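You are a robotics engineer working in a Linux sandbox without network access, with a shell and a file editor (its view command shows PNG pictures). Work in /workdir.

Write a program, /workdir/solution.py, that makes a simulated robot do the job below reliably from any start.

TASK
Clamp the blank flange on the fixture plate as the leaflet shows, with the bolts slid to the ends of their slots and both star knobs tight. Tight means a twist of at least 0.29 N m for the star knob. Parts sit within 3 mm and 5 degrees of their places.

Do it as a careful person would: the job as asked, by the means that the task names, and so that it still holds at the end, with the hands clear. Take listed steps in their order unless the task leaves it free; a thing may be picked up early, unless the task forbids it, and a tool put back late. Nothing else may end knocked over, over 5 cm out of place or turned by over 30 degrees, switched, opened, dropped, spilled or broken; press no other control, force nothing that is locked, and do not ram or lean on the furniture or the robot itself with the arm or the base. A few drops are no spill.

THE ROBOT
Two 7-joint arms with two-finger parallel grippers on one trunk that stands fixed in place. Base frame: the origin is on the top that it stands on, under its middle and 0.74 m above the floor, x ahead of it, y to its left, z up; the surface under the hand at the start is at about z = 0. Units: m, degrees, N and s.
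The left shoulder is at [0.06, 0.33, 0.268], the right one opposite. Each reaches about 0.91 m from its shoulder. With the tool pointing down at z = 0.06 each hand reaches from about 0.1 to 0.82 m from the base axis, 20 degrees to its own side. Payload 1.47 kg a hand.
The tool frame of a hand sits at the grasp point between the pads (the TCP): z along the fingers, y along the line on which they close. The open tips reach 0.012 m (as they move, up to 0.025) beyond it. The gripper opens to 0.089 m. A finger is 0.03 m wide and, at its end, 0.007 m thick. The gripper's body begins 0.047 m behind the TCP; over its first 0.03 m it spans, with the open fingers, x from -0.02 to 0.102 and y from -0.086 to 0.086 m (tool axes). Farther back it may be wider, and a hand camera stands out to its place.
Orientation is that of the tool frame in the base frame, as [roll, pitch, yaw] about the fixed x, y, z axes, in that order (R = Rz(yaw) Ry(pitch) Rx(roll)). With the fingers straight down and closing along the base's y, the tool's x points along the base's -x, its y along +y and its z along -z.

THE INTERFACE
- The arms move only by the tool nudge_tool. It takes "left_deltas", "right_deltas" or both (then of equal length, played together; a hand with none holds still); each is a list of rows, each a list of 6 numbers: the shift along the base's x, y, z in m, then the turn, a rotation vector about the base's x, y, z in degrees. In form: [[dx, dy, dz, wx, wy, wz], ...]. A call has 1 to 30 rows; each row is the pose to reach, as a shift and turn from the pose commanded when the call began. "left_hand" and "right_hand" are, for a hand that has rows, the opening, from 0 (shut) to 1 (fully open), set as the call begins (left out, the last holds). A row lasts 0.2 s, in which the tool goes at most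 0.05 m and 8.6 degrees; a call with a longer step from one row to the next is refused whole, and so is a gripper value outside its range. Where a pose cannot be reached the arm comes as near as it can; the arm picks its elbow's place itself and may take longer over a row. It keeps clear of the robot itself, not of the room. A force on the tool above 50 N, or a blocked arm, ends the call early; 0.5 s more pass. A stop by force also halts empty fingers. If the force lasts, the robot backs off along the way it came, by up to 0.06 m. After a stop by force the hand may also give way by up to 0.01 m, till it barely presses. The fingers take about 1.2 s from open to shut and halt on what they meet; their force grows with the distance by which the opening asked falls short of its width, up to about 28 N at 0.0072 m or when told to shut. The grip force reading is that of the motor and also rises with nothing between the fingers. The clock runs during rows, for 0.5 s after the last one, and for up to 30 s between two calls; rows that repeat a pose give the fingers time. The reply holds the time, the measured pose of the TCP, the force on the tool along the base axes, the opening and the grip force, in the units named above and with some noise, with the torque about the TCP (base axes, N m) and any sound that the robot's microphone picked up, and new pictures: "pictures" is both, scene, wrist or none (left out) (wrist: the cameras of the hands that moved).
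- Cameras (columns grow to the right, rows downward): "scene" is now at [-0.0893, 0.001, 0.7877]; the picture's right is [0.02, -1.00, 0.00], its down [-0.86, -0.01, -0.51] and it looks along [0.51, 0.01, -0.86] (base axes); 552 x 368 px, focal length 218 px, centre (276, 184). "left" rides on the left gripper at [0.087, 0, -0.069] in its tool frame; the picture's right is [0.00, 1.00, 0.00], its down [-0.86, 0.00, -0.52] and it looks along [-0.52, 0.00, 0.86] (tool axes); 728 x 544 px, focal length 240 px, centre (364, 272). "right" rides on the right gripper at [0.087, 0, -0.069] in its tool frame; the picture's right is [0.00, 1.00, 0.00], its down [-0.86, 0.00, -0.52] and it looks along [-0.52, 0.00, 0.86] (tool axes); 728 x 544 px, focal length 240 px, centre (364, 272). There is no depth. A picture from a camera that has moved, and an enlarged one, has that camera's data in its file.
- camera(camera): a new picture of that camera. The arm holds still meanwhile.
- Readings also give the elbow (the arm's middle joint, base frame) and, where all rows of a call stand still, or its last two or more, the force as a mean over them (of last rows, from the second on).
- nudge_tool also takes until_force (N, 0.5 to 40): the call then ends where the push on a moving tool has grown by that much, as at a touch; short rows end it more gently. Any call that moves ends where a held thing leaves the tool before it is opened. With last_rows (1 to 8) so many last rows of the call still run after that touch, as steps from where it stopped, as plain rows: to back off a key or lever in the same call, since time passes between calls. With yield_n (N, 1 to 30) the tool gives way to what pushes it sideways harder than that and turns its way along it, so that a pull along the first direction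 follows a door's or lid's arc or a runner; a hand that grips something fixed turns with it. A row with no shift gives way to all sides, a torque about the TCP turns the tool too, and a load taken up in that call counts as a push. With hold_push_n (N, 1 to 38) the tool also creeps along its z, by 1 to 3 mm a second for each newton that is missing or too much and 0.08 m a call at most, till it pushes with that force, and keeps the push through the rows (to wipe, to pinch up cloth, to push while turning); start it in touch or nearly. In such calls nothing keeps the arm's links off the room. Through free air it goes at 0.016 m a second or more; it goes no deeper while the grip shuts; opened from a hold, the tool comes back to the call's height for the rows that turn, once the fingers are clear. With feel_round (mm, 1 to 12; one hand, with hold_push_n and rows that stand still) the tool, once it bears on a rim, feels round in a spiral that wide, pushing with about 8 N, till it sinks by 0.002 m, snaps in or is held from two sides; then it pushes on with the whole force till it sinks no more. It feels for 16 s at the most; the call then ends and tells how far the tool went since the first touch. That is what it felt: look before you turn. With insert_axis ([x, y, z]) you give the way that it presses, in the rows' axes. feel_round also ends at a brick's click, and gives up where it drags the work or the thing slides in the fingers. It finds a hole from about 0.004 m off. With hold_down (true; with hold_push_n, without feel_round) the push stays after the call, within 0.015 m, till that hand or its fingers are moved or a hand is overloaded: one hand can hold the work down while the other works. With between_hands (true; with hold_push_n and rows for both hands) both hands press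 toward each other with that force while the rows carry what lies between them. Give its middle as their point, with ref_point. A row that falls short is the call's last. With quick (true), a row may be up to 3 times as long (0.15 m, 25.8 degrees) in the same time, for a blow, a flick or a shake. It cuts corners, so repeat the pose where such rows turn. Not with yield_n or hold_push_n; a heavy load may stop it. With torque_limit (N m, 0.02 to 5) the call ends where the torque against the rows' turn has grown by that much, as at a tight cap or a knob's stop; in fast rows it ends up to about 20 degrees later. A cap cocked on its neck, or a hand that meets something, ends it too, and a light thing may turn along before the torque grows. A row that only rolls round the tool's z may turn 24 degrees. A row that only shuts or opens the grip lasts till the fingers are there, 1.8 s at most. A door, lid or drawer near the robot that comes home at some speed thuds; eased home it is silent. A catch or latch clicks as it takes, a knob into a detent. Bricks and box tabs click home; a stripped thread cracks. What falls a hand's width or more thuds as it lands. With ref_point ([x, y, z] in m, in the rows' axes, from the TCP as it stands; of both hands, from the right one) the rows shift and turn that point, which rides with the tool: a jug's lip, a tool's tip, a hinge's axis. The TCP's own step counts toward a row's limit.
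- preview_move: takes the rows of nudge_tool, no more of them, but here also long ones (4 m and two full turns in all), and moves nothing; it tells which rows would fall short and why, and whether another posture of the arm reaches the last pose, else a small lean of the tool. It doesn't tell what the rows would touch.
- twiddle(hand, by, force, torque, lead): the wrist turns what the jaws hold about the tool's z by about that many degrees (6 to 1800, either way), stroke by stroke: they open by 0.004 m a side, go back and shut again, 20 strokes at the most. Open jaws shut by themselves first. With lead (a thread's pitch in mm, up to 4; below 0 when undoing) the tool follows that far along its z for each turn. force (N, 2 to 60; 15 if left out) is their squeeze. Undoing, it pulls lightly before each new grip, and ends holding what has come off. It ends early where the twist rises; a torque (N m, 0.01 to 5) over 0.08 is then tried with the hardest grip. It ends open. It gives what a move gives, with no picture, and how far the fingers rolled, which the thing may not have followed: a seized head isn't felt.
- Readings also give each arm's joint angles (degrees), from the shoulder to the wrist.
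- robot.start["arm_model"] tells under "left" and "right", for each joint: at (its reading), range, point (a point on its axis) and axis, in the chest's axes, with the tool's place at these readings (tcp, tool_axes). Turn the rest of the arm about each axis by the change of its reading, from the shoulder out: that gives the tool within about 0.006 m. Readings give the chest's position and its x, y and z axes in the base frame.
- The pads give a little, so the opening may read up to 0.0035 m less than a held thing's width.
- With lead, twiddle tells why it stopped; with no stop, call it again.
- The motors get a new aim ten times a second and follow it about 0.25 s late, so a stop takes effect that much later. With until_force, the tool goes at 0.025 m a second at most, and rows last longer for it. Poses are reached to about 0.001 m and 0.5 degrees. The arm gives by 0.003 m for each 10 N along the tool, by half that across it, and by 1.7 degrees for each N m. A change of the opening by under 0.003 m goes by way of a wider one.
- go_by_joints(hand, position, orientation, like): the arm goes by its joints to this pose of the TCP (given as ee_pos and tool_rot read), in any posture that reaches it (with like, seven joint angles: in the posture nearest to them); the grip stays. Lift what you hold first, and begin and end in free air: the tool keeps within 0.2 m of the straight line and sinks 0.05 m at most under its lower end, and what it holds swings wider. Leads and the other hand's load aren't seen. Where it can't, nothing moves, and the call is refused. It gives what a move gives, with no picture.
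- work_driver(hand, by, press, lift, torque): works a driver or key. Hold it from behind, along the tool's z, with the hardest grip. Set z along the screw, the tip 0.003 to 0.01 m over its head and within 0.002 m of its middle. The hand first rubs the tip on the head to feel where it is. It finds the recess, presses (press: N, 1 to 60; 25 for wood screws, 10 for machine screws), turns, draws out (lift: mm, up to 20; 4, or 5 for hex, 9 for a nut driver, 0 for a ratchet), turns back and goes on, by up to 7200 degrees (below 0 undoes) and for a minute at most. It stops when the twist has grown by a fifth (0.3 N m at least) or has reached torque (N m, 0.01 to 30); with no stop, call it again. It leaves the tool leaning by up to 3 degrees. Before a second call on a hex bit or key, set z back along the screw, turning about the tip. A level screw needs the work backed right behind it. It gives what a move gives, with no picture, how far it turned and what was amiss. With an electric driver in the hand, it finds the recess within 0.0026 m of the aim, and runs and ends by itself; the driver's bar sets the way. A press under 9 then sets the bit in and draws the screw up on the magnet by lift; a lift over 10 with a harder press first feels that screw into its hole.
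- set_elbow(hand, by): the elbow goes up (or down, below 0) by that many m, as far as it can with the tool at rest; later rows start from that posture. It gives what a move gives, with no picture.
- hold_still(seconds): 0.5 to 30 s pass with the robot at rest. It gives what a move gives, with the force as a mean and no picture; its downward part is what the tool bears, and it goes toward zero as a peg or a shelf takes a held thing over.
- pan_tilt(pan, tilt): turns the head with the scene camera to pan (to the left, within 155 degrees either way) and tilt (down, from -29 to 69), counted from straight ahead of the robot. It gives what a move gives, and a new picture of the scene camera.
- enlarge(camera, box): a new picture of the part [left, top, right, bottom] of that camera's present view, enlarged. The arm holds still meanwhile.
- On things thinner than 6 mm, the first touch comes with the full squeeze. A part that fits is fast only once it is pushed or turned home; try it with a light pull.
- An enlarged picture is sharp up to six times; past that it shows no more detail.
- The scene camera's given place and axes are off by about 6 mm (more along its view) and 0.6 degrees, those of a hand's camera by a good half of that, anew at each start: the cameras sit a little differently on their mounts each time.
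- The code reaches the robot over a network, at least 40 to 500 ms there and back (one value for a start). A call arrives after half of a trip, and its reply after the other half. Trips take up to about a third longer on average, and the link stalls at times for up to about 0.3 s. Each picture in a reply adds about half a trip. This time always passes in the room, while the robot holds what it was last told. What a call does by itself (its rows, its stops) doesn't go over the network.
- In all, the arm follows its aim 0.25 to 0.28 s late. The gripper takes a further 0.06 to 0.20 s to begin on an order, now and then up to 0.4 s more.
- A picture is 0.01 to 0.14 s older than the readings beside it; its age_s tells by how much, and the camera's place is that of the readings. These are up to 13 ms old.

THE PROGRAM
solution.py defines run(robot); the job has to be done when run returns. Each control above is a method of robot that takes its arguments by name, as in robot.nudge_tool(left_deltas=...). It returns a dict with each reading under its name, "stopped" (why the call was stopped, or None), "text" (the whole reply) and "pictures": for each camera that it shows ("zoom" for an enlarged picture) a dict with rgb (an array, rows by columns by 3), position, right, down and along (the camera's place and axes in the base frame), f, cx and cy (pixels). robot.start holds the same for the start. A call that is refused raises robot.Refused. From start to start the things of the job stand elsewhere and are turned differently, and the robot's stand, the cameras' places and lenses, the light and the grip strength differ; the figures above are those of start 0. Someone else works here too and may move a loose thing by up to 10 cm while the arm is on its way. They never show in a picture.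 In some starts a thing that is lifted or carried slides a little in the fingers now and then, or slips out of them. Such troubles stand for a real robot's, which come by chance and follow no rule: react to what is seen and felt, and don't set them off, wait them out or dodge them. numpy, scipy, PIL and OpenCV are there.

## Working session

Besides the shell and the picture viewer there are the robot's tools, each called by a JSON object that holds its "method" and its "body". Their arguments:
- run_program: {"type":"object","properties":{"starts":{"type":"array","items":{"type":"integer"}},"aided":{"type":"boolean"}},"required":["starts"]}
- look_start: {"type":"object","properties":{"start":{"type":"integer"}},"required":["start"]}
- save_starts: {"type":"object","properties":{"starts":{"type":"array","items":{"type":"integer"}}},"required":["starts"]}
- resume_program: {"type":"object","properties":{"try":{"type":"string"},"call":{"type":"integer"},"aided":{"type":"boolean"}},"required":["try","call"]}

Start 0 reads:
time: 0.0
left_ee_pos: [0.3772, 0.1053, 0.3302]
left_tool_rot: [-180.0, 0.0, 180.0]
left_contact_force: [-0.3, -0.1, -0.4]
left_moment: [-0.02, 0.0, 0.01]
left_gripper_width: 0.0889
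left_gripper_force: 0.1
left_joint angles: [44.1, -17.7, -7.4, 118.0, -2.3, 79.5, -142.5]
left_elbow: [0.0321, 0.3593, 0.5651]
right_ee_pos: [0.4017, -0.2869, 0.3243]
right_tool_rot: [-180.0, 0.0, -180.0]
right_contact_force: [0.1, 0.1, 0.2]
right_moment: [-0.03, 0.03, 0.01]
right_gripper_width: 0.089
right_gripper_force: 0.1
right_joint angles: [82.6, -50.9, -48.5, 123.3, -35.7, 94.8, -136.3]
right_elbow: [0.0756, -0.541, 0.4787]
chest position: [-0.0001, 0.0001, 0.268]
chest axes: [[1.0, 0.0004, 0.0], [-0.0004, 1.0, 0.0], [0.0, 0.0, 1.0]]
head pan, tilt: [0.8, 59.0]
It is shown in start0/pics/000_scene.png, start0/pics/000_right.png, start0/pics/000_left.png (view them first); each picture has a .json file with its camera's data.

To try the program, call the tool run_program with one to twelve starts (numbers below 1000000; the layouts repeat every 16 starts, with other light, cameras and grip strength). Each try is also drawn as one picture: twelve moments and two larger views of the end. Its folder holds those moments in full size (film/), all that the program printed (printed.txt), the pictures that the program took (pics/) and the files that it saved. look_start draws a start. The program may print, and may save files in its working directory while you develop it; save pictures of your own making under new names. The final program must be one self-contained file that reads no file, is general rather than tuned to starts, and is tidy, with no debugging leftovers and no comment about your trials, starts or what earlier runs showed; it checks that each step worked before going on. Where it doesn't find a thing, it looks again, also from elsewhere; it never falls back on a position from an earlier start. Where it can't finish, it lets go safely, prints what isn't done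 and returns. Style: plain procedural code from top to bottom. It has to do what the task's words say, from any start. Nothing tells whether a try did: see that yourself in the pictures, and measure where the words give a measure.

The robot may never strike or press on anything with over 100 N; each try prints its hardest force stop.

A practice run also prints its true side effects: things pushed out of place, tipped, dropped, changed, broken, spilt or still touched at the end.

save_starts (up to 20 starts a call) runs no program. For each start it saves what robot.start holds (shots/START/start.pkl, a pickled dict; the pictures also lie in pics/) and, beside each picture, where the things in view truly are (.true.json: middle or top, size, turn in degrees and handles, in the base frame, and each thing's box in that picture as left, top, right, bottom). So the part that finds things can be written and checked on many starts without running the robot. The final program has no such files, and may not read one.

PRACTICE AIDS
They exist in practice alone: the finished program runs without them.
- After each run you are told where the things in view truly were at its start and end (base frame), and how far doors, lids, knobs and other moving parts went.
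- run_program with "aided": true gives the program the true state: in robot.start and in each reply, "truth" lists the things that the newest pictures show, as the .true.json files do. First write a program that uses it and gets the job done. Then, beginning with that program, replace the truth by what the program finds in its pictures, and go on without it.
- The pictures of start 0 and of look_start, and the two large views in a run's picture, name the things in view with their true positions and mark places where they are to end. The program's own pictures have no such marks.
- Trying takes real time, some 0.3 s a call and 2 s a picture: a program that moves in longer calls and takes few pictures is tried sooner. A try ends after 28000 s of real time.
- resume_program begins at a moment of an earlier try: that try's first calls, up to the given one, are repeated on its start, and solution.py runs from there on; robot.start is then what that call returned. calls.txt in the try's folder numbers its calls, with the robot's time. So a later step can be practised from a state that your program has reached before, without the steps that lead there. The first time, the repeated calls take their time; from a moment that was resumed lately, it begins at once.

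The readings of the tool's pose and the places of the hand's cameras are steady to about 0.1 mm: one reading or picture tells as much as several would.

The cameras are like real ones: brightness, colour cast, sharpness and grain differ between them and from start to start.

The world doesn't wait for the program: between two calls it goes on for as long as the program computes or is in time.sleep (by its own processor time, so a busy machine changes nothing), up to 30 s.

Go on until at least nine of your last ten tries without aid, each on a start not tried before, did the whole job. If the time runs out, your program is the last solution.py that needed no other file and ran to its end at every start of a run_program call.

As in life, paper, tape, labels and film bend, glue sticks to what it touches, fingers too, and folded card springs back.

```bash
cd /workdir; ls -laR . | head -60; cat start0/pics/*.json; nproc; python3 --version
```

```text
.:
total 16
drwxr-xr-x  4 agent agent 4096 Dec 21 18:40 .
drwxr-xr-x 22 root  root  4096 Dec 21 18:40 ..
drwxr-xr-x  2 agent agent 4096 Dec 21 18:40 pics
drwxr-xr-x  3 agent agent 4096 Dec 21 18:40 start0

./pics:
total 8
drwxr-xr-x 2 agent agent 4096 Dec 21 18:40 .
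drwxr-xr-x 4 agent agent 4096 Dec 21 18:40 ..

./start0:
total 12
drwxr-xr-x 3 agent agent 4096 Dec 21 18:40 .
drwxr-xr-x 4 agent agent 4096 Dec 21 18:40 ..
drwxr-xr-x 2 agent agent 4096 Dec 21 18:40 pics

./start0/pics:
total 1184
drwxr-xr-x 2 agent agent   4096 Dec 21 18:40 .
drwxr-xr-x 3 agent agent   4096 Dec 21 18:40 ..
-rw-r--r-- 1 agent agent    191 Jan  1  1970 000_left.json
-rw-r--r-- 1 agent agent 463434 Jan  1  1970 000_left.png
-rw-r--r-- 1 agent agent    195 Jan  1  1970 000_right.json
-rw-r--r-- 1 agent agent 446053 Jan  1  1970 000_right.png
-rw-r--r-- 1 agent agent    197 Jan  1  1970 000_scene.json
-rw-r--r-- 1 agent agent 275738 Jan  1  1970 000_scene.png
{"position": [0.2917, 0.1059, 0.3987], "right": [-0.0011, 1.0, -0.0006], "down": [0.8566, 0.0012, 0.516], "along": [0.516, 0.0, -0.8566], "f": 240.1, "cx": 364.0, "cy": 272.0, "age_s": 0.041}{"position": [0.3151, -0.2873, 0.3934], "right": [-0.001, 1.0, -0.0005], "down": [0.8568, 0.001, 0.5156], "along": [0.5156, 0.0001, -0.8568], "f": 240.1, "cx": 364.0, "cy": 272.0, "age_s": 0.021}{"position": [-0.0893, 0.001, 0.7877], "right": [0.0151, -0.9999, 0.0], "down": [-0.8572, -0.013, -0.5149], "along": [0.5148, 0.0078, -0.8573], "f": 217.9, "cx": 276.0, "cy": 184.0, "age_s": 0.016}2
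Python 3.13.15
```

View /workdir/start0/pics/000_scene.png

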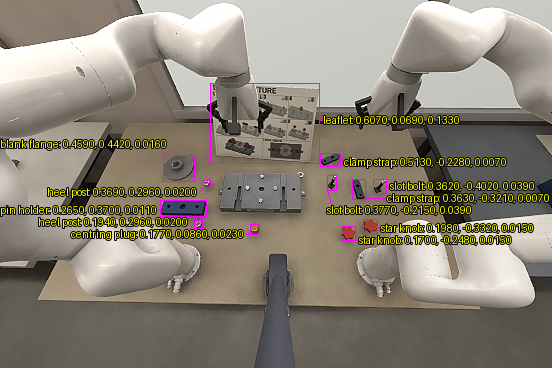

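View /workdir/start0/pics/000_right.png

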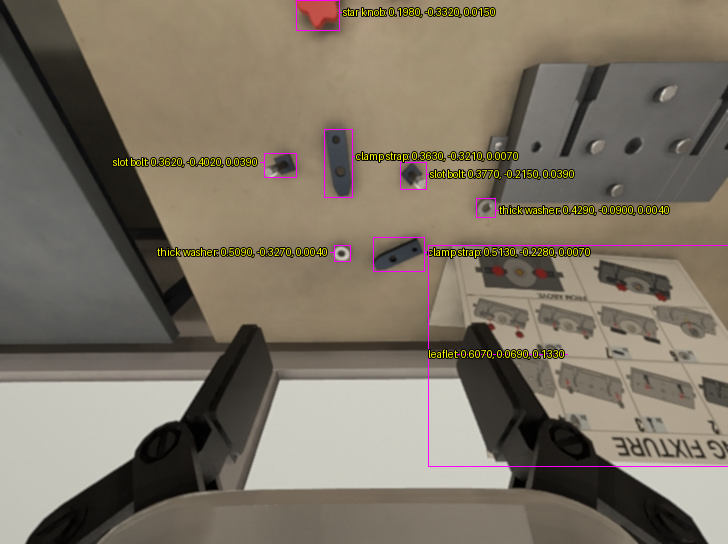

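View /workdir/start0/pics/000_left.png

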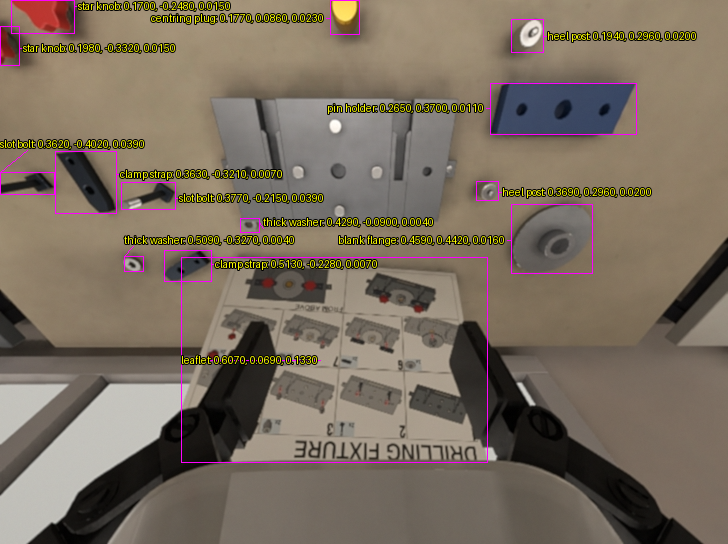

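{"method": "save_starts", "body": {"starts": [0,1,2,3,4,5,6,7,8,9,10,11,12,13,14,15]}}

```text
shots/0: start.pkl, pics/000_scene.true.json, pics/000_right.true.json, pics/000_left.true.json
shots/1: start.pkl, pics/000_scene.true.json, pics/000_right.true.json, pics/000_left.true.json
shots/2: start.pkl, pics/000_scene.true.json, pics/000_right.true.json, pics/000_left.true.json
shots/3: start.pkl, pics/000_scene.true.json, pics/000_right.true.json, pics/000_left.true.json
shots/4: start.pkl, pics/000_scene.true.json, pics/000_right.true.json, pics/000_left.true.json
shots/5: start.pkl, pics/000_scene.true.json, pics/000_right.true.json, pics/000_left.true.json
shots/6: start.pkl, pics/000_scene.true.json, pics/000_right.true.json, pics/000_left.true.json
shots/7: start.pkl, pics/000_scene.true.json, pics/000_right.true.json, pics/000_left.true.json
shots/8: start.pkl, pics/000_scene.true.json, pics/000_right.true.json, pics/000_left.true.json
shots/9: start.pkl, pics/000_scene.true.json, pics/000_right.true.json, pics/000_left.true.json
shots/10: start.pkl, pics/000_scene.true.json, pics/000_right.true.json, pics/000_left.true.json
shots/11: start.pkl, pics/000_scene.true.json, pics/000_right.true.json, pics/000_left.true.json
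shots/12: start.pkl, pics/000_scene.true.json, pics/000_right.true.json, pics/000_left.true.json
shots/13: start.pkl, pics/000_scene.true.json, pics/000_right.true.json, pics/000_left.true.json
shots/14: start.pkl, pics/000_scene.true.json, pics/000_right.true.json, pics/000_left.true.json
shots/15: start.pkl, pics/000_scene.true.json, pics/000_right.true.json, pics/000_left.true.json
```

```bash
cd /workdir; cat > solution.py <<'E'
import numpy as np
from PIL import Image
def run(robot):
    print(robot.start.keys())
    print(robot.start['text'])
    print(robot.start['arm_model'])
    print(robot.start.get('truth'))
    r=robot.nudge_tool(left_deltas=[[0,0.04*i,0,0,0,0] for i in range(1,8)],pictures='both')
    print(r['text']); print(r.keys())
    r=robot.enlarge(camera='scene',box=[205,78,325,168])
    r=robot.enlarge(camera='scene',box=[210,95,270,135])
    r=robot.enlarge(camera='scene',box=[260,95,320,135])
    r=robot.enlarge(camera='scene',box=[210,125,270,165])
    r=robot.enlarge(camera='scene',box=[260,125,320,165])
    r=robot.enlarge(camera='scene',box=[215,160,315,225])
    r=robot.enlarge(camera='scene',box=[150,145,250,245])
    r=robot.enlarge(camera='scene',box=[300,145,400,245])
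    print(r['text']); print(r.keys())
E
```

```text
(no output)
```

{"method": "run_program", "body": {"starts": [0], "aided": true}}

```text
start 0: the program ran to its end; ended at 4 s after 9 calls; force stops 0; side effects: none; picture: runs/002_start0/film.png
truly, at the start (base frame, m): centring plug middle [0.177, 0.086, 0.023], turned 138.0 degrees; blank flange middle [0.459, 0.442, 0.016], turned 14.0 degrees; heel post middle [0.369, 0.296, 0.02], turned -12.0 degrees; slot bolt middle [0.362, -0.402, 0.039], turned -164.0 degrees; clamp strap middle [0.513, -0.228, 0.007], turned 117.0 degrees; thick washer middle [0.429, -0.09, 0.004], turned -49.0 degrees; heel post middle [0.194, 0.296, 0.02], turned -94.0 degrees; slot bolt middle [0.377, -0.215, 0.039], turned 136.0 degrees; clamp strap middle [0.363, -0.321, 0.007], turned -175.0 degrees; thick washer middle [0.509, -0.327, 0.004], turned 34.0 degrees; star knob middle [0.17, -0.248, 0.015], turned 35.0 degrees; star knob middle [0.198, -0.332, 0.015], turned -132.0 degrees; leaflet middle [0.607, 0.069, 0.133], turned -95.0 degrees; pin holder middle [0.265, 0.37, 0.011], turned -90.0 degrees
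truly, at the end (base frame, m): centring plug middle [0.177, 0.086, 0.023], turned 138.0 degrees; blank flange middle [0.459, 0.442, 0.016], turned 14.0 degrees; heel post middle [0.369, 0.296, 0.02], turned -12.0 degrees; slot bolt middle [0.362, -0.402, 0.039], turned -164.0 degrees; clamp strap middle [0.513, -0.228, 0.007], turned 117.0 degrees; thick washer middle [0.429, -0.09, 0.004], turned -49.0 degrees; heel post middle [0.194, 0.296, 0.02], turned -94.0 degrees; slot bolt middle [0.377, -0.215, 0.039], turned 136.0 degrees; clamp strap middle [0.363, -0.321, 0.007], turned -175.0 degrees; thick washer middle [0.509, -0.327, 0.004], turned 34.0 degrees; star knob middle [0.17, -0.248, 0.015], turned 35.0 degrees; star knob middle [0.198, -0.332, 0.015], turned -132.0 degrees; pin holder middle [0.265, 0.37, 0.011], turned -90.0 degrees
6, 0.02], 'size': [0.024, 0.024, 0.04], 'yaw': -94.0, 'tilt': 0, 'foot_top_z': [0.0, 0.04]}, {'name': 'slot bolt', 'centre': [0.377, -0.215, 0.039], 'size': [0.024, 0.024, 0.078], 'yaw': 136.0, 'tilt': 0, 'foot_top_z': [0.0, 0.078]}, {'name': 'clamp strap', 'centre': [0.363, -0.321, 0.007], 'size': [0.089, 0.028, 0.014], 'yaw': -175.0, 'tilt': 0, 'foot_top_z': [0.0, 0.014]}, {'name': 'thick washer', 'centre': [0.509, -0.327, 0.004], 'size': [0.028, 0.028, 0.008], 'yaw': 34.0, 'tilt': 0, 'foot_top_z': [0.0, 0.008]}, {'name': 'star knob', 'centre': [0.17, -0.248, 0.015], 'size': [0.05, 0.045, 0.03], 'yaw': 35.0, 'tilt': 0, 'foot_top_z': [0.0, 0.03]}, {'name': 'star knob', 'centre': [0.198, -0.332, 0.015], 'size': [0.05, 0.045, 0.03], 'yaw': -132.0, 'tilt': 0, 'foot_top_z': [0.0, 0.03]}, {'name': 'leaflet', 'centre': [0.607, 0.069, 0.133], 'size': [0.42, 0.193, 0.265], 'yaw': -95.0, 'tilt': 0, 'foot_top_z': [0.0, 0.265]}, {'name':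 'pin holder', 'centre': [0.265, 0.37, 0.011], 'size': [0.16, 0.056, 0.022], 'yaw': -90.0, 'tilt': 0, 'foot_top_z': [0.0, 0.022]}]
time: 2.8
left_ee_pos: [0.3761, 0.3872, 0.3303]
left_tool_rot: [-180.0, 0.0, 180.0]
left_contact_force: [0.3, -0.9, -0.5]
left_moment: [-0.02, 0.05, 0.05]
left_gripper_width: 0.0889
left_gripper_force: 0.1
left_joint angles: [35.2, -38.3, -32.0, 127.6, -19.3, 86.4, -169.7]
left_elbow: [-0.0443, 0.4386, 0.525]
right_ee_pos: [0.4017, -0.2869, 0.3243]
right_tool_rot: [-180.0, 0.0, -180.0]
right_contact_force: [-0.7, 0.6, -0.2]
right_moment: [0.01, 0.01, -0.02]
right_gripper_width: 0.089
right_gripper_force: 0.1
right_joint angles: [82.6, -50.9, -48.5, 123.3, -35.7, 94.8, -136.4]
right_elbow: [0.0756, -0.541, 0.4787]
left joints allow a turn about the tool's z of: [70.0, -360.0]
chest position: [-0.0001, 0.0001, 0.268]
chest axes: [[1.0, 0.0, 0.0], [0.0, 1.0, 0.0], [0.0, 0.0, 1.0]]
head pan, tilt: [0.8, 59.0]
dict_keys(['stopped', 'text', 'time', 'left_ee_pos', 'left_tool_rot', 'left_contact_force', 'left_moment', 'left_gripper_width', 'left_gripper_force', 'left_joint angles', 'left_elbow', 'right_ee_pos', 'right_tool_rot', 'right_contact_force', 'right_moment', 'right_gripper_width', 'right_gripper_force', 'right_joint angles', 'right_elbow', "left joints allow a turn about the tool's z of", 'chest position', 'chest axes', 'head pan, tilt', 'truth', 'pictures'])
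3.68 times; it has an f, cx and cy of its own
dict_keys(['stopped', 'text', '3.68 times; it has an f, cx and cy of its own', 'truth', 'pictures'])
```

```bash
cd /workdir; ls -R runs | head -80; cat runs/002_start0/printed.txt | cut -c1-3000; cat runs/002_start0/calls.txt; cat shots/0/pics/000_scene.true.json
```

```text
runs:
002_start0

runs/002_start0:
calls.txt
film
film.png
pics
printed.txt
solution.py

runs/002_start0/film:
00_0s.png
01_0s.png
02_0s.png
03_3s.png
04_3s.png
05_3s.png
06_3s.png
07_3s.png
08_3s.png
09_4s.png
10_4s.png
11_4s.png

runs/002_start0/pics:
000_left.json
000_left.png
000_right.json
000_right.png
000_scene.json
000_scene.png
001_left.json
001_left.png
001_scene.json
001_scene.png
002_zoom.json
002_zoom.png
003_zoom.json
003_zoom.png
004_zoom.json
004_zoom.png
005_zoom.json
005_zoom.png
006_zoom.json
006_zoom.png
007_zoom.json
007_zoom.png
008_zoom.json
008_zoom.png
009_zoom.json
009_zoom.png
dict_keys(['stopped', 'text', 'time', 'left_ee_pos', 'left_tool_rot', 'left_contact_force', 'left_moment', 'left_gripper_width', 'left_gripper_force', 'left_joint angles', 'left_elbow', 'right_ee_pos', 'right_tool_rot', 'right_contact_force', 'right_moment', 'right_gripper_width', 'right_gripper_force', 'right_joint angles', 'right_elbow', 'chest position', 'chest axes', 'head pan, tilt', 'truth', 'pictures', 'arm_model'])
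time: 0.0
left_ee_pos: [0.3772, 0.1053, 0.3302]
left_tool_rot: [-180.0, 0.0, 180.0]
left_contact_force: [-0.3, -0.1, -0.4]
left_moment: [-0.02, 0.0, 0.01]
left_gripper_width: 0.0889
left_gripper_force: 0.1
left_joint angles: [44.1, -17.7, -7.4, 118.0, -2.3, 79.5, -142.5]
left_elbow: [0.0321, 0.3593, 0.5651]
right_ee_pos: [0.4017, -0.2869, 0.3243]
right_tool_rot: [-180.0, 0.0, -180.0]
right_contact_force: [0.1, 0.1, 0.2]
right_moment: [-0.03, 0.03, 0.01]
right_gripper_width: 0.089
right_gripper_force: 0.1
right_joint angles: [82.6, -50.9, -48.5, 123.3, -35.7, 94.8, -136.3]
right_elbow: [0.0756, -0.541, 0.4787]
chest position: [-0.0001, 0.0001, 0.268]
chest axes: [[1.0, 0.0004, 0.0], [-0.0004, 1.0, 0.0], [0.0, 0.0, 1.0]]
head pan, tilt: [0.8, 59.0]
{'left': {'at': [44.11, -17.69, -7.43, 118.03, -2.29, 79.53, -142.53], 'range': [[-175.0, 175.0], [-116.0, 118.0], [-175.0, 175.0], [-3.0, 181.0], [-175.0, 175.0], [-95.0, 178.0], [-175.0, 175.0]], 'point': [[0.06, 0.33, 0.0], [0.06, 0.33, 0.0], [-0.0039, 0.392, 0.2792], [0.0364, 0.3623, 0.295], [0.3169, 0.1514, 0.3089], [0.3169, 0.1514, 0.3089], [0.3772, 0.1052, 0.2119]], 'axis': [[0.0, 0.0, -1.0], [0.6961, 0.718, 0.0], [0.2181, -0.2115, -0.9527], [0.6018, 0.7977, -0.0393], [-0.7807, 0.5979, 0.1817], [0.6081, 0.7939, 0.0], [0.0, 0.0, 1.0]], 'slides': [False, False, False, False, False, False, False], 'tcp': [0.3772, 0.1052, 0.0621], 'tool_axes': [[-1.0, -0.0003, 0.0], [-0.0003, 1.0, 0.0], [0.0, 0.0, -1.0]]}, 'right': {'at': [82.57, -50.92, -48.51, 123.31, -35.69, 94.81, -136.35], 'range': [[-175.0, 175.0], [-116.0, 118.0], [-175.0, 175.0], [-3.0, 181.0], [-175.0, 175.0], [-95.0, 178.0], [-175.0, 175.0]], 'point': [[0.06, -0.33, 0.0], [0.06, -0.33, 0.0], [0.0306, -0.5555, 0.1847], [0.0724, -0.5389, 0.2117], [0.3468, -0.3396, 0.3031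], [0.3468, -0.3396, 0.3031], [0.4017, -0.2872, 0.2061]], 'axis': [[0.0, 0.0, 1.0], [-0.9916, 0.1293, 0.0], [-0.1003, -0.7698, 0.6304], [-0.5958, 0.5539, 0.5815], [0.721, 0.6879, 0.0836], [-0.6903, 0.7235, 0.0003], [-0.0004, 0.0, -1.0]], 'slides': [False, False, False, False, False, False, False], 'tcp': [0.4017, -0.2872, 0.0563], 'tool_axes': [[-1.0, 0.0, 0.0004], [0.0, 1.0, 0.0], [-0.0004, 0.0, -1.0]]}}
[{'name': 'centring plug', 'centre': [0.177, 0.086, 0.023], 'size': [0.03, 0.03, 0.046], 'yaw': 138.0, 'tilt': 0, 'foot_top_z': [0.0, 0.046]}, {'name': 'blank flange', 'centre': [0.459, 0.442, 0.016], 'size': [0.13, 0.13, 0.032], 'yaw': 14.0, 'tilt': 0, 'foot_top_z': [0.0, 0.032]}, {'name': 'heel post', 'centre': [0.369, 0.296, 0.02], 'size': [0.024, 0.024, 0.04], 'yaw': -12.0, 'tilt': 0, 'foot_top_z': [0.0, 0.04]}, {'name': 'slot bolt', 'centre': [0.362, -0.402, 0.039], 'size': [0.024, 0.024, 0.078], 'yaw': -164.0, 'tilt': 0, 'foot_top_z': [0.0, 0.078]}, {'name': 'clamp strap', 'centre': [0.513, -0.228, 0.007], 'size': [0.089, 0.028, 0.014], 'yaw': 117.0, 'tilt': 0, 'foot_top_z': [0.0, 0.014]}, {'name': 'thick washer', 'centre': [0.429, -0.09, 0.004], 'size': [0.028, 0.028, 0.008], 'yaw': -49.0, 'tilt': 0, 'foot_top_z': [0.0, 0.008]}, {'name': 'heel post', 'centre': [0.194, 0.296, 0.02], 'size': [0.024, 0.024, 0.04], 'yaw': -94.0, 'tilt': 0, 'foot_top_z': [0.0, 0.04]}, {'name': 'slot bolt', 'centre': [0.377, -0.215, 0.039], 'size': [0.024, 0.024, 0.078], 'yaw': 136.0, 'tilt': 0, 'foot_top_z': [0.0, 0.078]}, {'name': 'clamp strap', 'centre': [0.363, -0.321, 0.007], 'size': [0.089, 0.028, 0.014], 'yaw': -175.0, 'tilt': 0, 'foot_top_z': [0.0, 0.014]}, {'name': 'thick washer', 'centre': [0.509, -0.327, 0.004], 'size': [0.028, 0.028, 0.008], 'yaw': 34.0, 'tilt': 0, 'foot_top_z':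 [0.0, 0.008]}, {'name': 'star knob', 'centre': [0.17, -0.248, 0.015], 'size': [0.05, 0.045, 0.03], 'yaw': 35.0, 'tilt': 0, 'foot_top_z': [0.0, 0.03]}, {'name': 'star knob', 'centre': [0.198, -0.332, 0.015], 'size': [0.05, 0.045, 0.03], 'yaw': -132.0, 'tilt': 0, 'foot_top_z': [0.0, 0.03]}, {'name': 'leaflet', 'centre': [0.607, 0.069, 0.133], 'size': [0.42, 0.193, 0.265], 'yaw': -95.0, 'tilt': 0, 'foot_top_z': [0.0, 0.265]}, {'name': 'pin holder', 'centre': [0.265, 0.37, 0.011], 'size': [0.16, 0.056, 0.022], 'yaw': -90.0, 'tilt': 0, 'foot_top_z': [0.0, 0.022]}]
time: 2.8
left_ee_pos: [0.3761, 0.3872, 0.3303]
left_tool_rot: [-180.0, 0.0, 180.0]
left_contact_force: [0.3, -0.9, -0.5]
left_moment: [-0.02, 0.05, 0.05]
left_gripper_width: 0.0889
left_gripper_force: 0.1
left_joint angles: [35.2, -38.3, -32.0, 127.6, -19.3, 86.4, -169.7]
left_elbow: [-0.0443, 0.4386, 0.525]
right_ee_pos: [0.4017, -0.2869, 0.3243]
right_tool_rot: [-180.0, 0.0, -180.0]
right_contact_force: [-0.7, 0.6, -0.2]
right_moment: [0.01, 0.01, -0.02]
right_gripper_width: 0.089
right_gripper_force: 0.1
right_joint angles: [82.6, -50.9, -48.5, 123.3, -35.7, 94.8, -136.4]
right_elbow: [0.0756, -0.541, 0.4787]
left joints allow a turn about the tool's z of: [70.0, -360.0]
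chest position: [-0.0001, 0.0001, 0.268]
chest axes: [[1.0, 0.0, 0.0], [0.0, 1.0, 0.0], [0.0, 0.0, 1.0]]
head pan, tilt: [0.8, 59.0]
dict_keys(['stopped', 'text', 'time', 'left_ee_pos', 'left_tool_rot', 'left_contact_force', 'left_moment', 'left_gripper_width', 'left_gripper_force', 'left_joint angles', 'left_elbow', 'right_ee_pos', 'right_tool_rot', 'right_contact_force', 'right_moment', 'right_gripper_width', 'right_gripper_force', 'right_joint angles', 'right_elbow', "left joints allow a turn about the tool's z of", 'chest position', 'chest axes', 'head pan, tilt', 'truth', 'pictures'])
3.68 times; it has an f, cx and cy of its own
dict_keys(['stopped', 'text', '3.68 times; it has an f, cx and cy of its own', 'truth', 'pictures'])
1 2.8 s nudge_tool
2 3.0 s enlarge
3 3.2 s enlarge
4 3.3 s enlarge
5 3.5 s enlarge
6 3.6 s enlarge
7 3.8 s enlarge
8 3.9 s enlarge
9 4.1 s enlarge
{"time_s": 0.0, "things": [{"name": "centring plug", "centre": [0.177, 0.086, 0.023], "size": [0.03, 0.03, 0.046], "yaw": 138.0, "tilt": 0, "foot_top_z": [0.0, 0.046], "box": [250, 224, 259, 234]}, {"name": "blank flange", "centre": [0.459, 0.442, 0.016], "size": [0.13, 0.13, 0.032], "yaw": 14.0, "tilt": 0, "foot_top_z": [0.0, 0.032], "box": [163, 155, 194, 181]}, {"name": "heel post", "centre": [0.369, 0.296, 0.02], "size": [0.024, 0.024, 0.04], "yaw": -12.0, "tilt": 0, "foot_top_z": [0.0, 0.04], "box": [203, 180, 210, 187]}, {"name": "slot bolt", "centre": [0.362, -0.402, 0.039], "size": [0.024, 0.024, 0.078], "yaw": -164.0, "tilt": 0, "foot_top_z": [0.0, 0.078], "box": [373, 179, 386, 193]}, {"name": "clamp strap", "centre": [0.513, -0.228, 0.007], "size": [0.089, 0.028, 0.014], "yaw": 117.0, "tilt": 0, "foot_top_z": [0.0, 0.014], "box": [320, 153, 340, 166]}, {"name": "thick washer", "centre":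 [0.429, -0.09, 0.004], "size": [0.028, 0.028, 0.008], "yaw": -49.0, "tilt": 0, "foot_top_z": [0.0, 0.008]}, {"name": "heel post", "centre": [0.194, 0.296, 0.02], "size": [0.024, 0.024, 0.04], "yaw": -94.0, "tilt": 0, "foot_top_z": [0.0, 0.04], "box": [194, 220, 202, 228]}, {"name": "slot bolt", "centre": [0.377, -0.215, 0.039], "size": [0.024, 0.024, 0.078], "yaw": 136.0, "tilt": 0, "foot_top_z": [0.0, 0.078], "box": [327, 175, 336, 190]}, {"name": "clamp strap", "centre": [0.363, -0.321, 0.007], "size": [0.089, 0.028, 0.014], "yaw": -175.0, "tilt": 0, "foot_top_z": [0.0, 0.014], "box": [352, 179, 365, 199]}, {"name": "thick washer", "centre": [0.509, -0.327, 0.004], "size": [0.028, 0.028, 0.008], "yaw": 34.0, "tilt": 0, "foot_top_z": [0.0, 0.008]}, {"name": "star knob", "centre": [0.17, -0.248, 0.015], "size": [0.05, 0.045, 0.03], "yaw": 35.0, "tilt": 0, "foot_top_z": [0.0, 0.03], "box": [341, 226, 355, 240]}, {"name": "star knob", "centre": [0.198, -0.332, 0.015], "size": [0.05, 0.045, 0.03], "yaw": -132.0, "tilt": 0, "foot_top_z": [0.0, 0.03], "box": [363, 219, 377, 233]}, {"name": "leaflet", "centre": [0.607, 0.069, 0.133], "size": [0.42, 0.193, 0.265], "yaw": -95.0, "tilt": 0, "foot_top_z": [0.0, 0.265], "box": [210, 83, 319, 163]}, {"name": "pin holder", "centre": [0.265, 0.37, 0.011], "size": [0.16, 0.056, 0.022], "yaw": -90.0, "tilt": 0, "foot_top_z": [0.0, 0.022], "box": [160, 200, 206, 216]}]}
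```

View /workdir/runs/002_start0/pics/002_zoom.png

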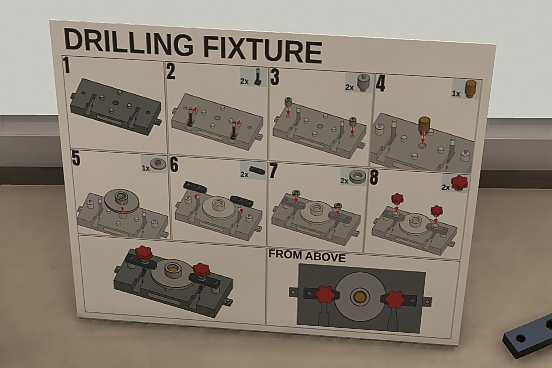

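View /workdir/runs/002_start0/pics/007_zoom.png

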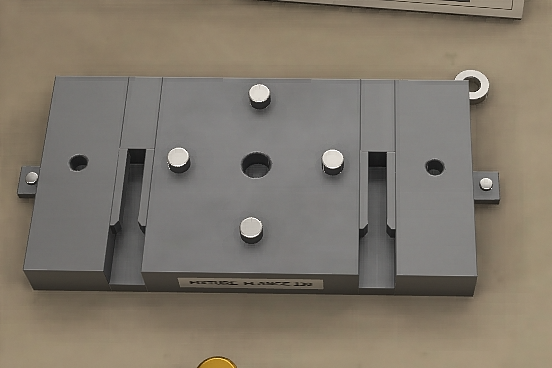

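View /workdir/runs/002_start0/film.png

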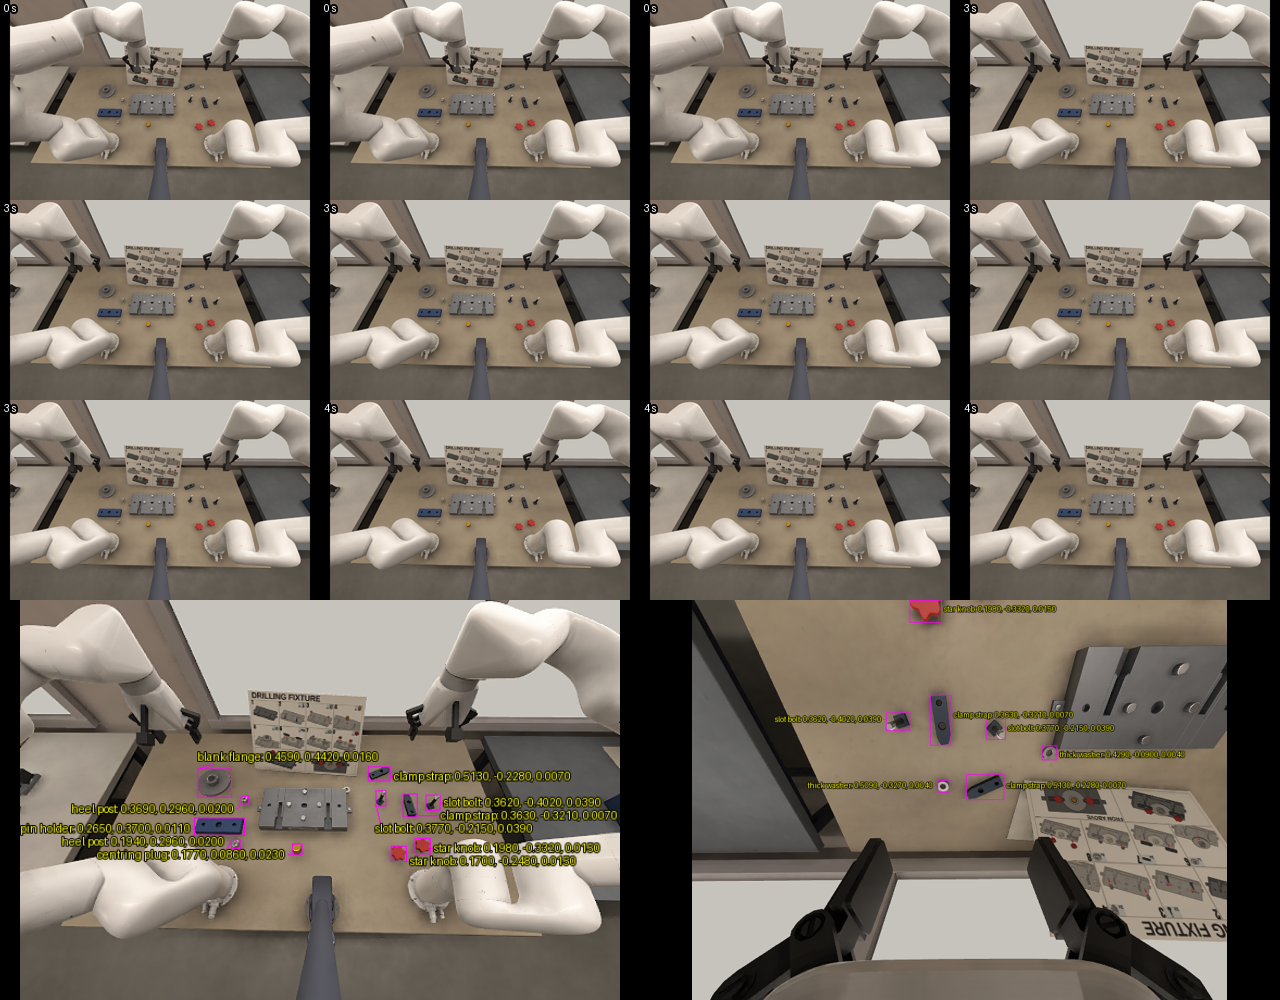

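```bash
cd /workdir; python3 -c "
from PIL import Image
ims=[Image.open(f'runs/002_start0/pics/00{i}_zoom.png') for i in (3,4,5,6)]
print([i.size for i in ims])
W,H=ims[0].size
m=Image.new('RGB',(2*W,2*H))
for k,i in enumerate(ims): m.paste(i,((k%2)*W,(k//2)*H))
m=m.resize((int(3*W),int(3*H)),Image.LANCZOS); m.save('pics/leaf.png')
ims=[Image.open(f'runs/002_start0/pics/00{i}_zoom.png') for i in (8,9)]
print([i.size for i in ims])
W,H=ims[0].size
m=Image.new('RGB',(2*W,H))
for k,i in enumerate(ims): m.paste(i,((k%2)*W,(k//2)*H))
m=m.resize((int(4*W),int(2*H)),Image.LANCZOS); m.save('pics/parts.png')
import pickle
m=Image.new('RGB',(552*3,368*3))
for k in range(16):
    s=pickle.load(open(f'shots/{k}/start.pkl','rb'))
    if k%9==0: m=Image.new('RGB',(552*3,368*3))
    m.paste(Image.fromarray(s['pictures']['scene']['rgb']).resize((552,368)),((k%9%3)*552,(k%9//3)*368))
    print(k,s['pictures']['scene']['rgb'].shape,s['pictures']['scene']['position'],s['pictures']['scene']['f'],s['pictures']['left']['f'],s['pictures']['right']['f'],s['left_ee_pos'],s['right_ee_pos'],s['head pan, tilt'],s['chest position'])
    m.save(f'pics/starts{k//9}.png')
"
```

```text
[(552, 368), (552, 368), (552, 368), (552, 368)]
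[(552, 368), (552, 368)]
0 (368, 552, 3) [-0.0893  0.001   0.7877] 217.9 240.1 240.1 [0.3772, 0.1053, 0.3302] [0.4017, -0.2869, 0.3243] [0.8, 59.0] [-0.0001, 0.0001, 0.268]
1 (368, 552, 3) [-0.1012 -0.0054  0.7774] 252.6 240.1 240.1 [0.379, 0.3471, 0.3197] [0.4621, -0.0255, 0.3367] [-5.2, 68.0] [0.0001, -0.0, 0.2679]
2 (368, 552, 3) [-0.0916  0.0048  0.7855] 215.4 240.1 240.1 [0.3424, 0.3116, 0.3527] [0.4598, -0.0532, 0.3453] [4.0, 60.8] [-0.0001, 0.0001, 0.268]
3 (368, 552, 3) [-0.0973 -0.0084  0.7807] 243.7 240.1 240.1 [0.3707, 0.1263, 0.3238] [0.369, -0.1313, 0.3076] [-7.6, 64.9] [-0.0001, -0.0, 0.2681]
4 (368, 552, 3) [-0.0928  0.0172  0.7863] 244.3 240.1 240.1 [0.3313, 0.323, 0.362] [0.6651, -0.33, 0.2163] [14.4, 60.2] [-0.0001, 0.0001, 0.2678]
5 (368, 552, 3) [-0.0953 -0.0041  0.7821] 260.2 240.1 240.1 [0.3601, 0.154, 0.3177] [0.4236, -0.1869, 0.3142] [-3.6, 63.8] [-0.0001, 0.0001, 0.2679]
6 (368, 552, 3) [-0.0948  0.0099  0.7832] 220.5 240.1 240.1 [0.3363, 0.3179, 0.362] [0.3897, -0.0369, 0.2778] [8.7, 62.8] [0.0002, -0.0001, 0.2679]
7 (368, 552, 3) [-0.1025 -0.0257  0.7806] 270.9 240.1 240.1 [0.3852, -0.0699, 0.3593] [0.0686, -0.7303, 0.2569] [-24.0, 65.1] [0.0001, 0.0001, 0.2681]
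8 (368, 552, 3) [-0.0977  0.0131  0.7812] 282.8 240.1 240.1 [0.4164, 0.487, 0.3262] [0.3889, 0.0463, 0.3273] [11.9, 64.6] [-0.0, 0.0, 0.2681]
9 (368, 552, 3) [-0.0934  0.0016  0.7836] 285.7 240.1 240.1 [0.4309, 0.3711, 0.2836] [0.522, -0.0697, 0.3541] [1.4, 62.4] [-0.0, 0.0001, 0.268]
10 (368, 552, 3) [-0.0975 -0.033   0.7876] 242.5 240.1 240.1 [0.3873, -0.057, 0.298] [0.0681, -0.7305, 0.332] [-27.9, 59.1] [-0.0001, 0.0001, 0.2679]
11 (368, 552, 3) [-0.0941 -0.0162  0.7848] 214.8 240.1 240.1 [0.3505, 0.1742, 0.3544] [0.4499, -0.1084, 0.2821] [-13.8, 61.4] [0.0, -0.0, 0.268]
12 (368, 552, 3) [-0.0965 -0.0087  0.7814] 209.8 240.1 240.1 [0.4012, 0.2309, 0.3097] [0.4449, -0.127, 0.2912] [-7.7, 64.3] [0.0001, 0.0002, 0.2679]
13 (368, 552, 3) [-0.0937 -0.0015  0.7834] 239.9 240.1 240.1 [0.4414, 0.1388, 0.2692] [0.4139, -0.2071, 0.3234] [-1.3, 62.6] [-0.0, 0.0, 0.2682]
14 (368, 552, 3) [-0.0935  0.0041  0.7837] 273.1 240.1 240.1 [0.4426, 0.1358, 0.2836] [0.3888, -0.2508, 0.3282] [3.6, 62.4] [-0.0002, 0.0003, 0.268]
15 (368, 552, 3) [-0.0971 -0.008   0.7809] 224.4 240.1 240.1 [0.3948, 0.2412, 0.3014] [0.3865, -0.0637, 0.3136] [-7.2, 64.8] [0.0, 0.0, 0.268]
```

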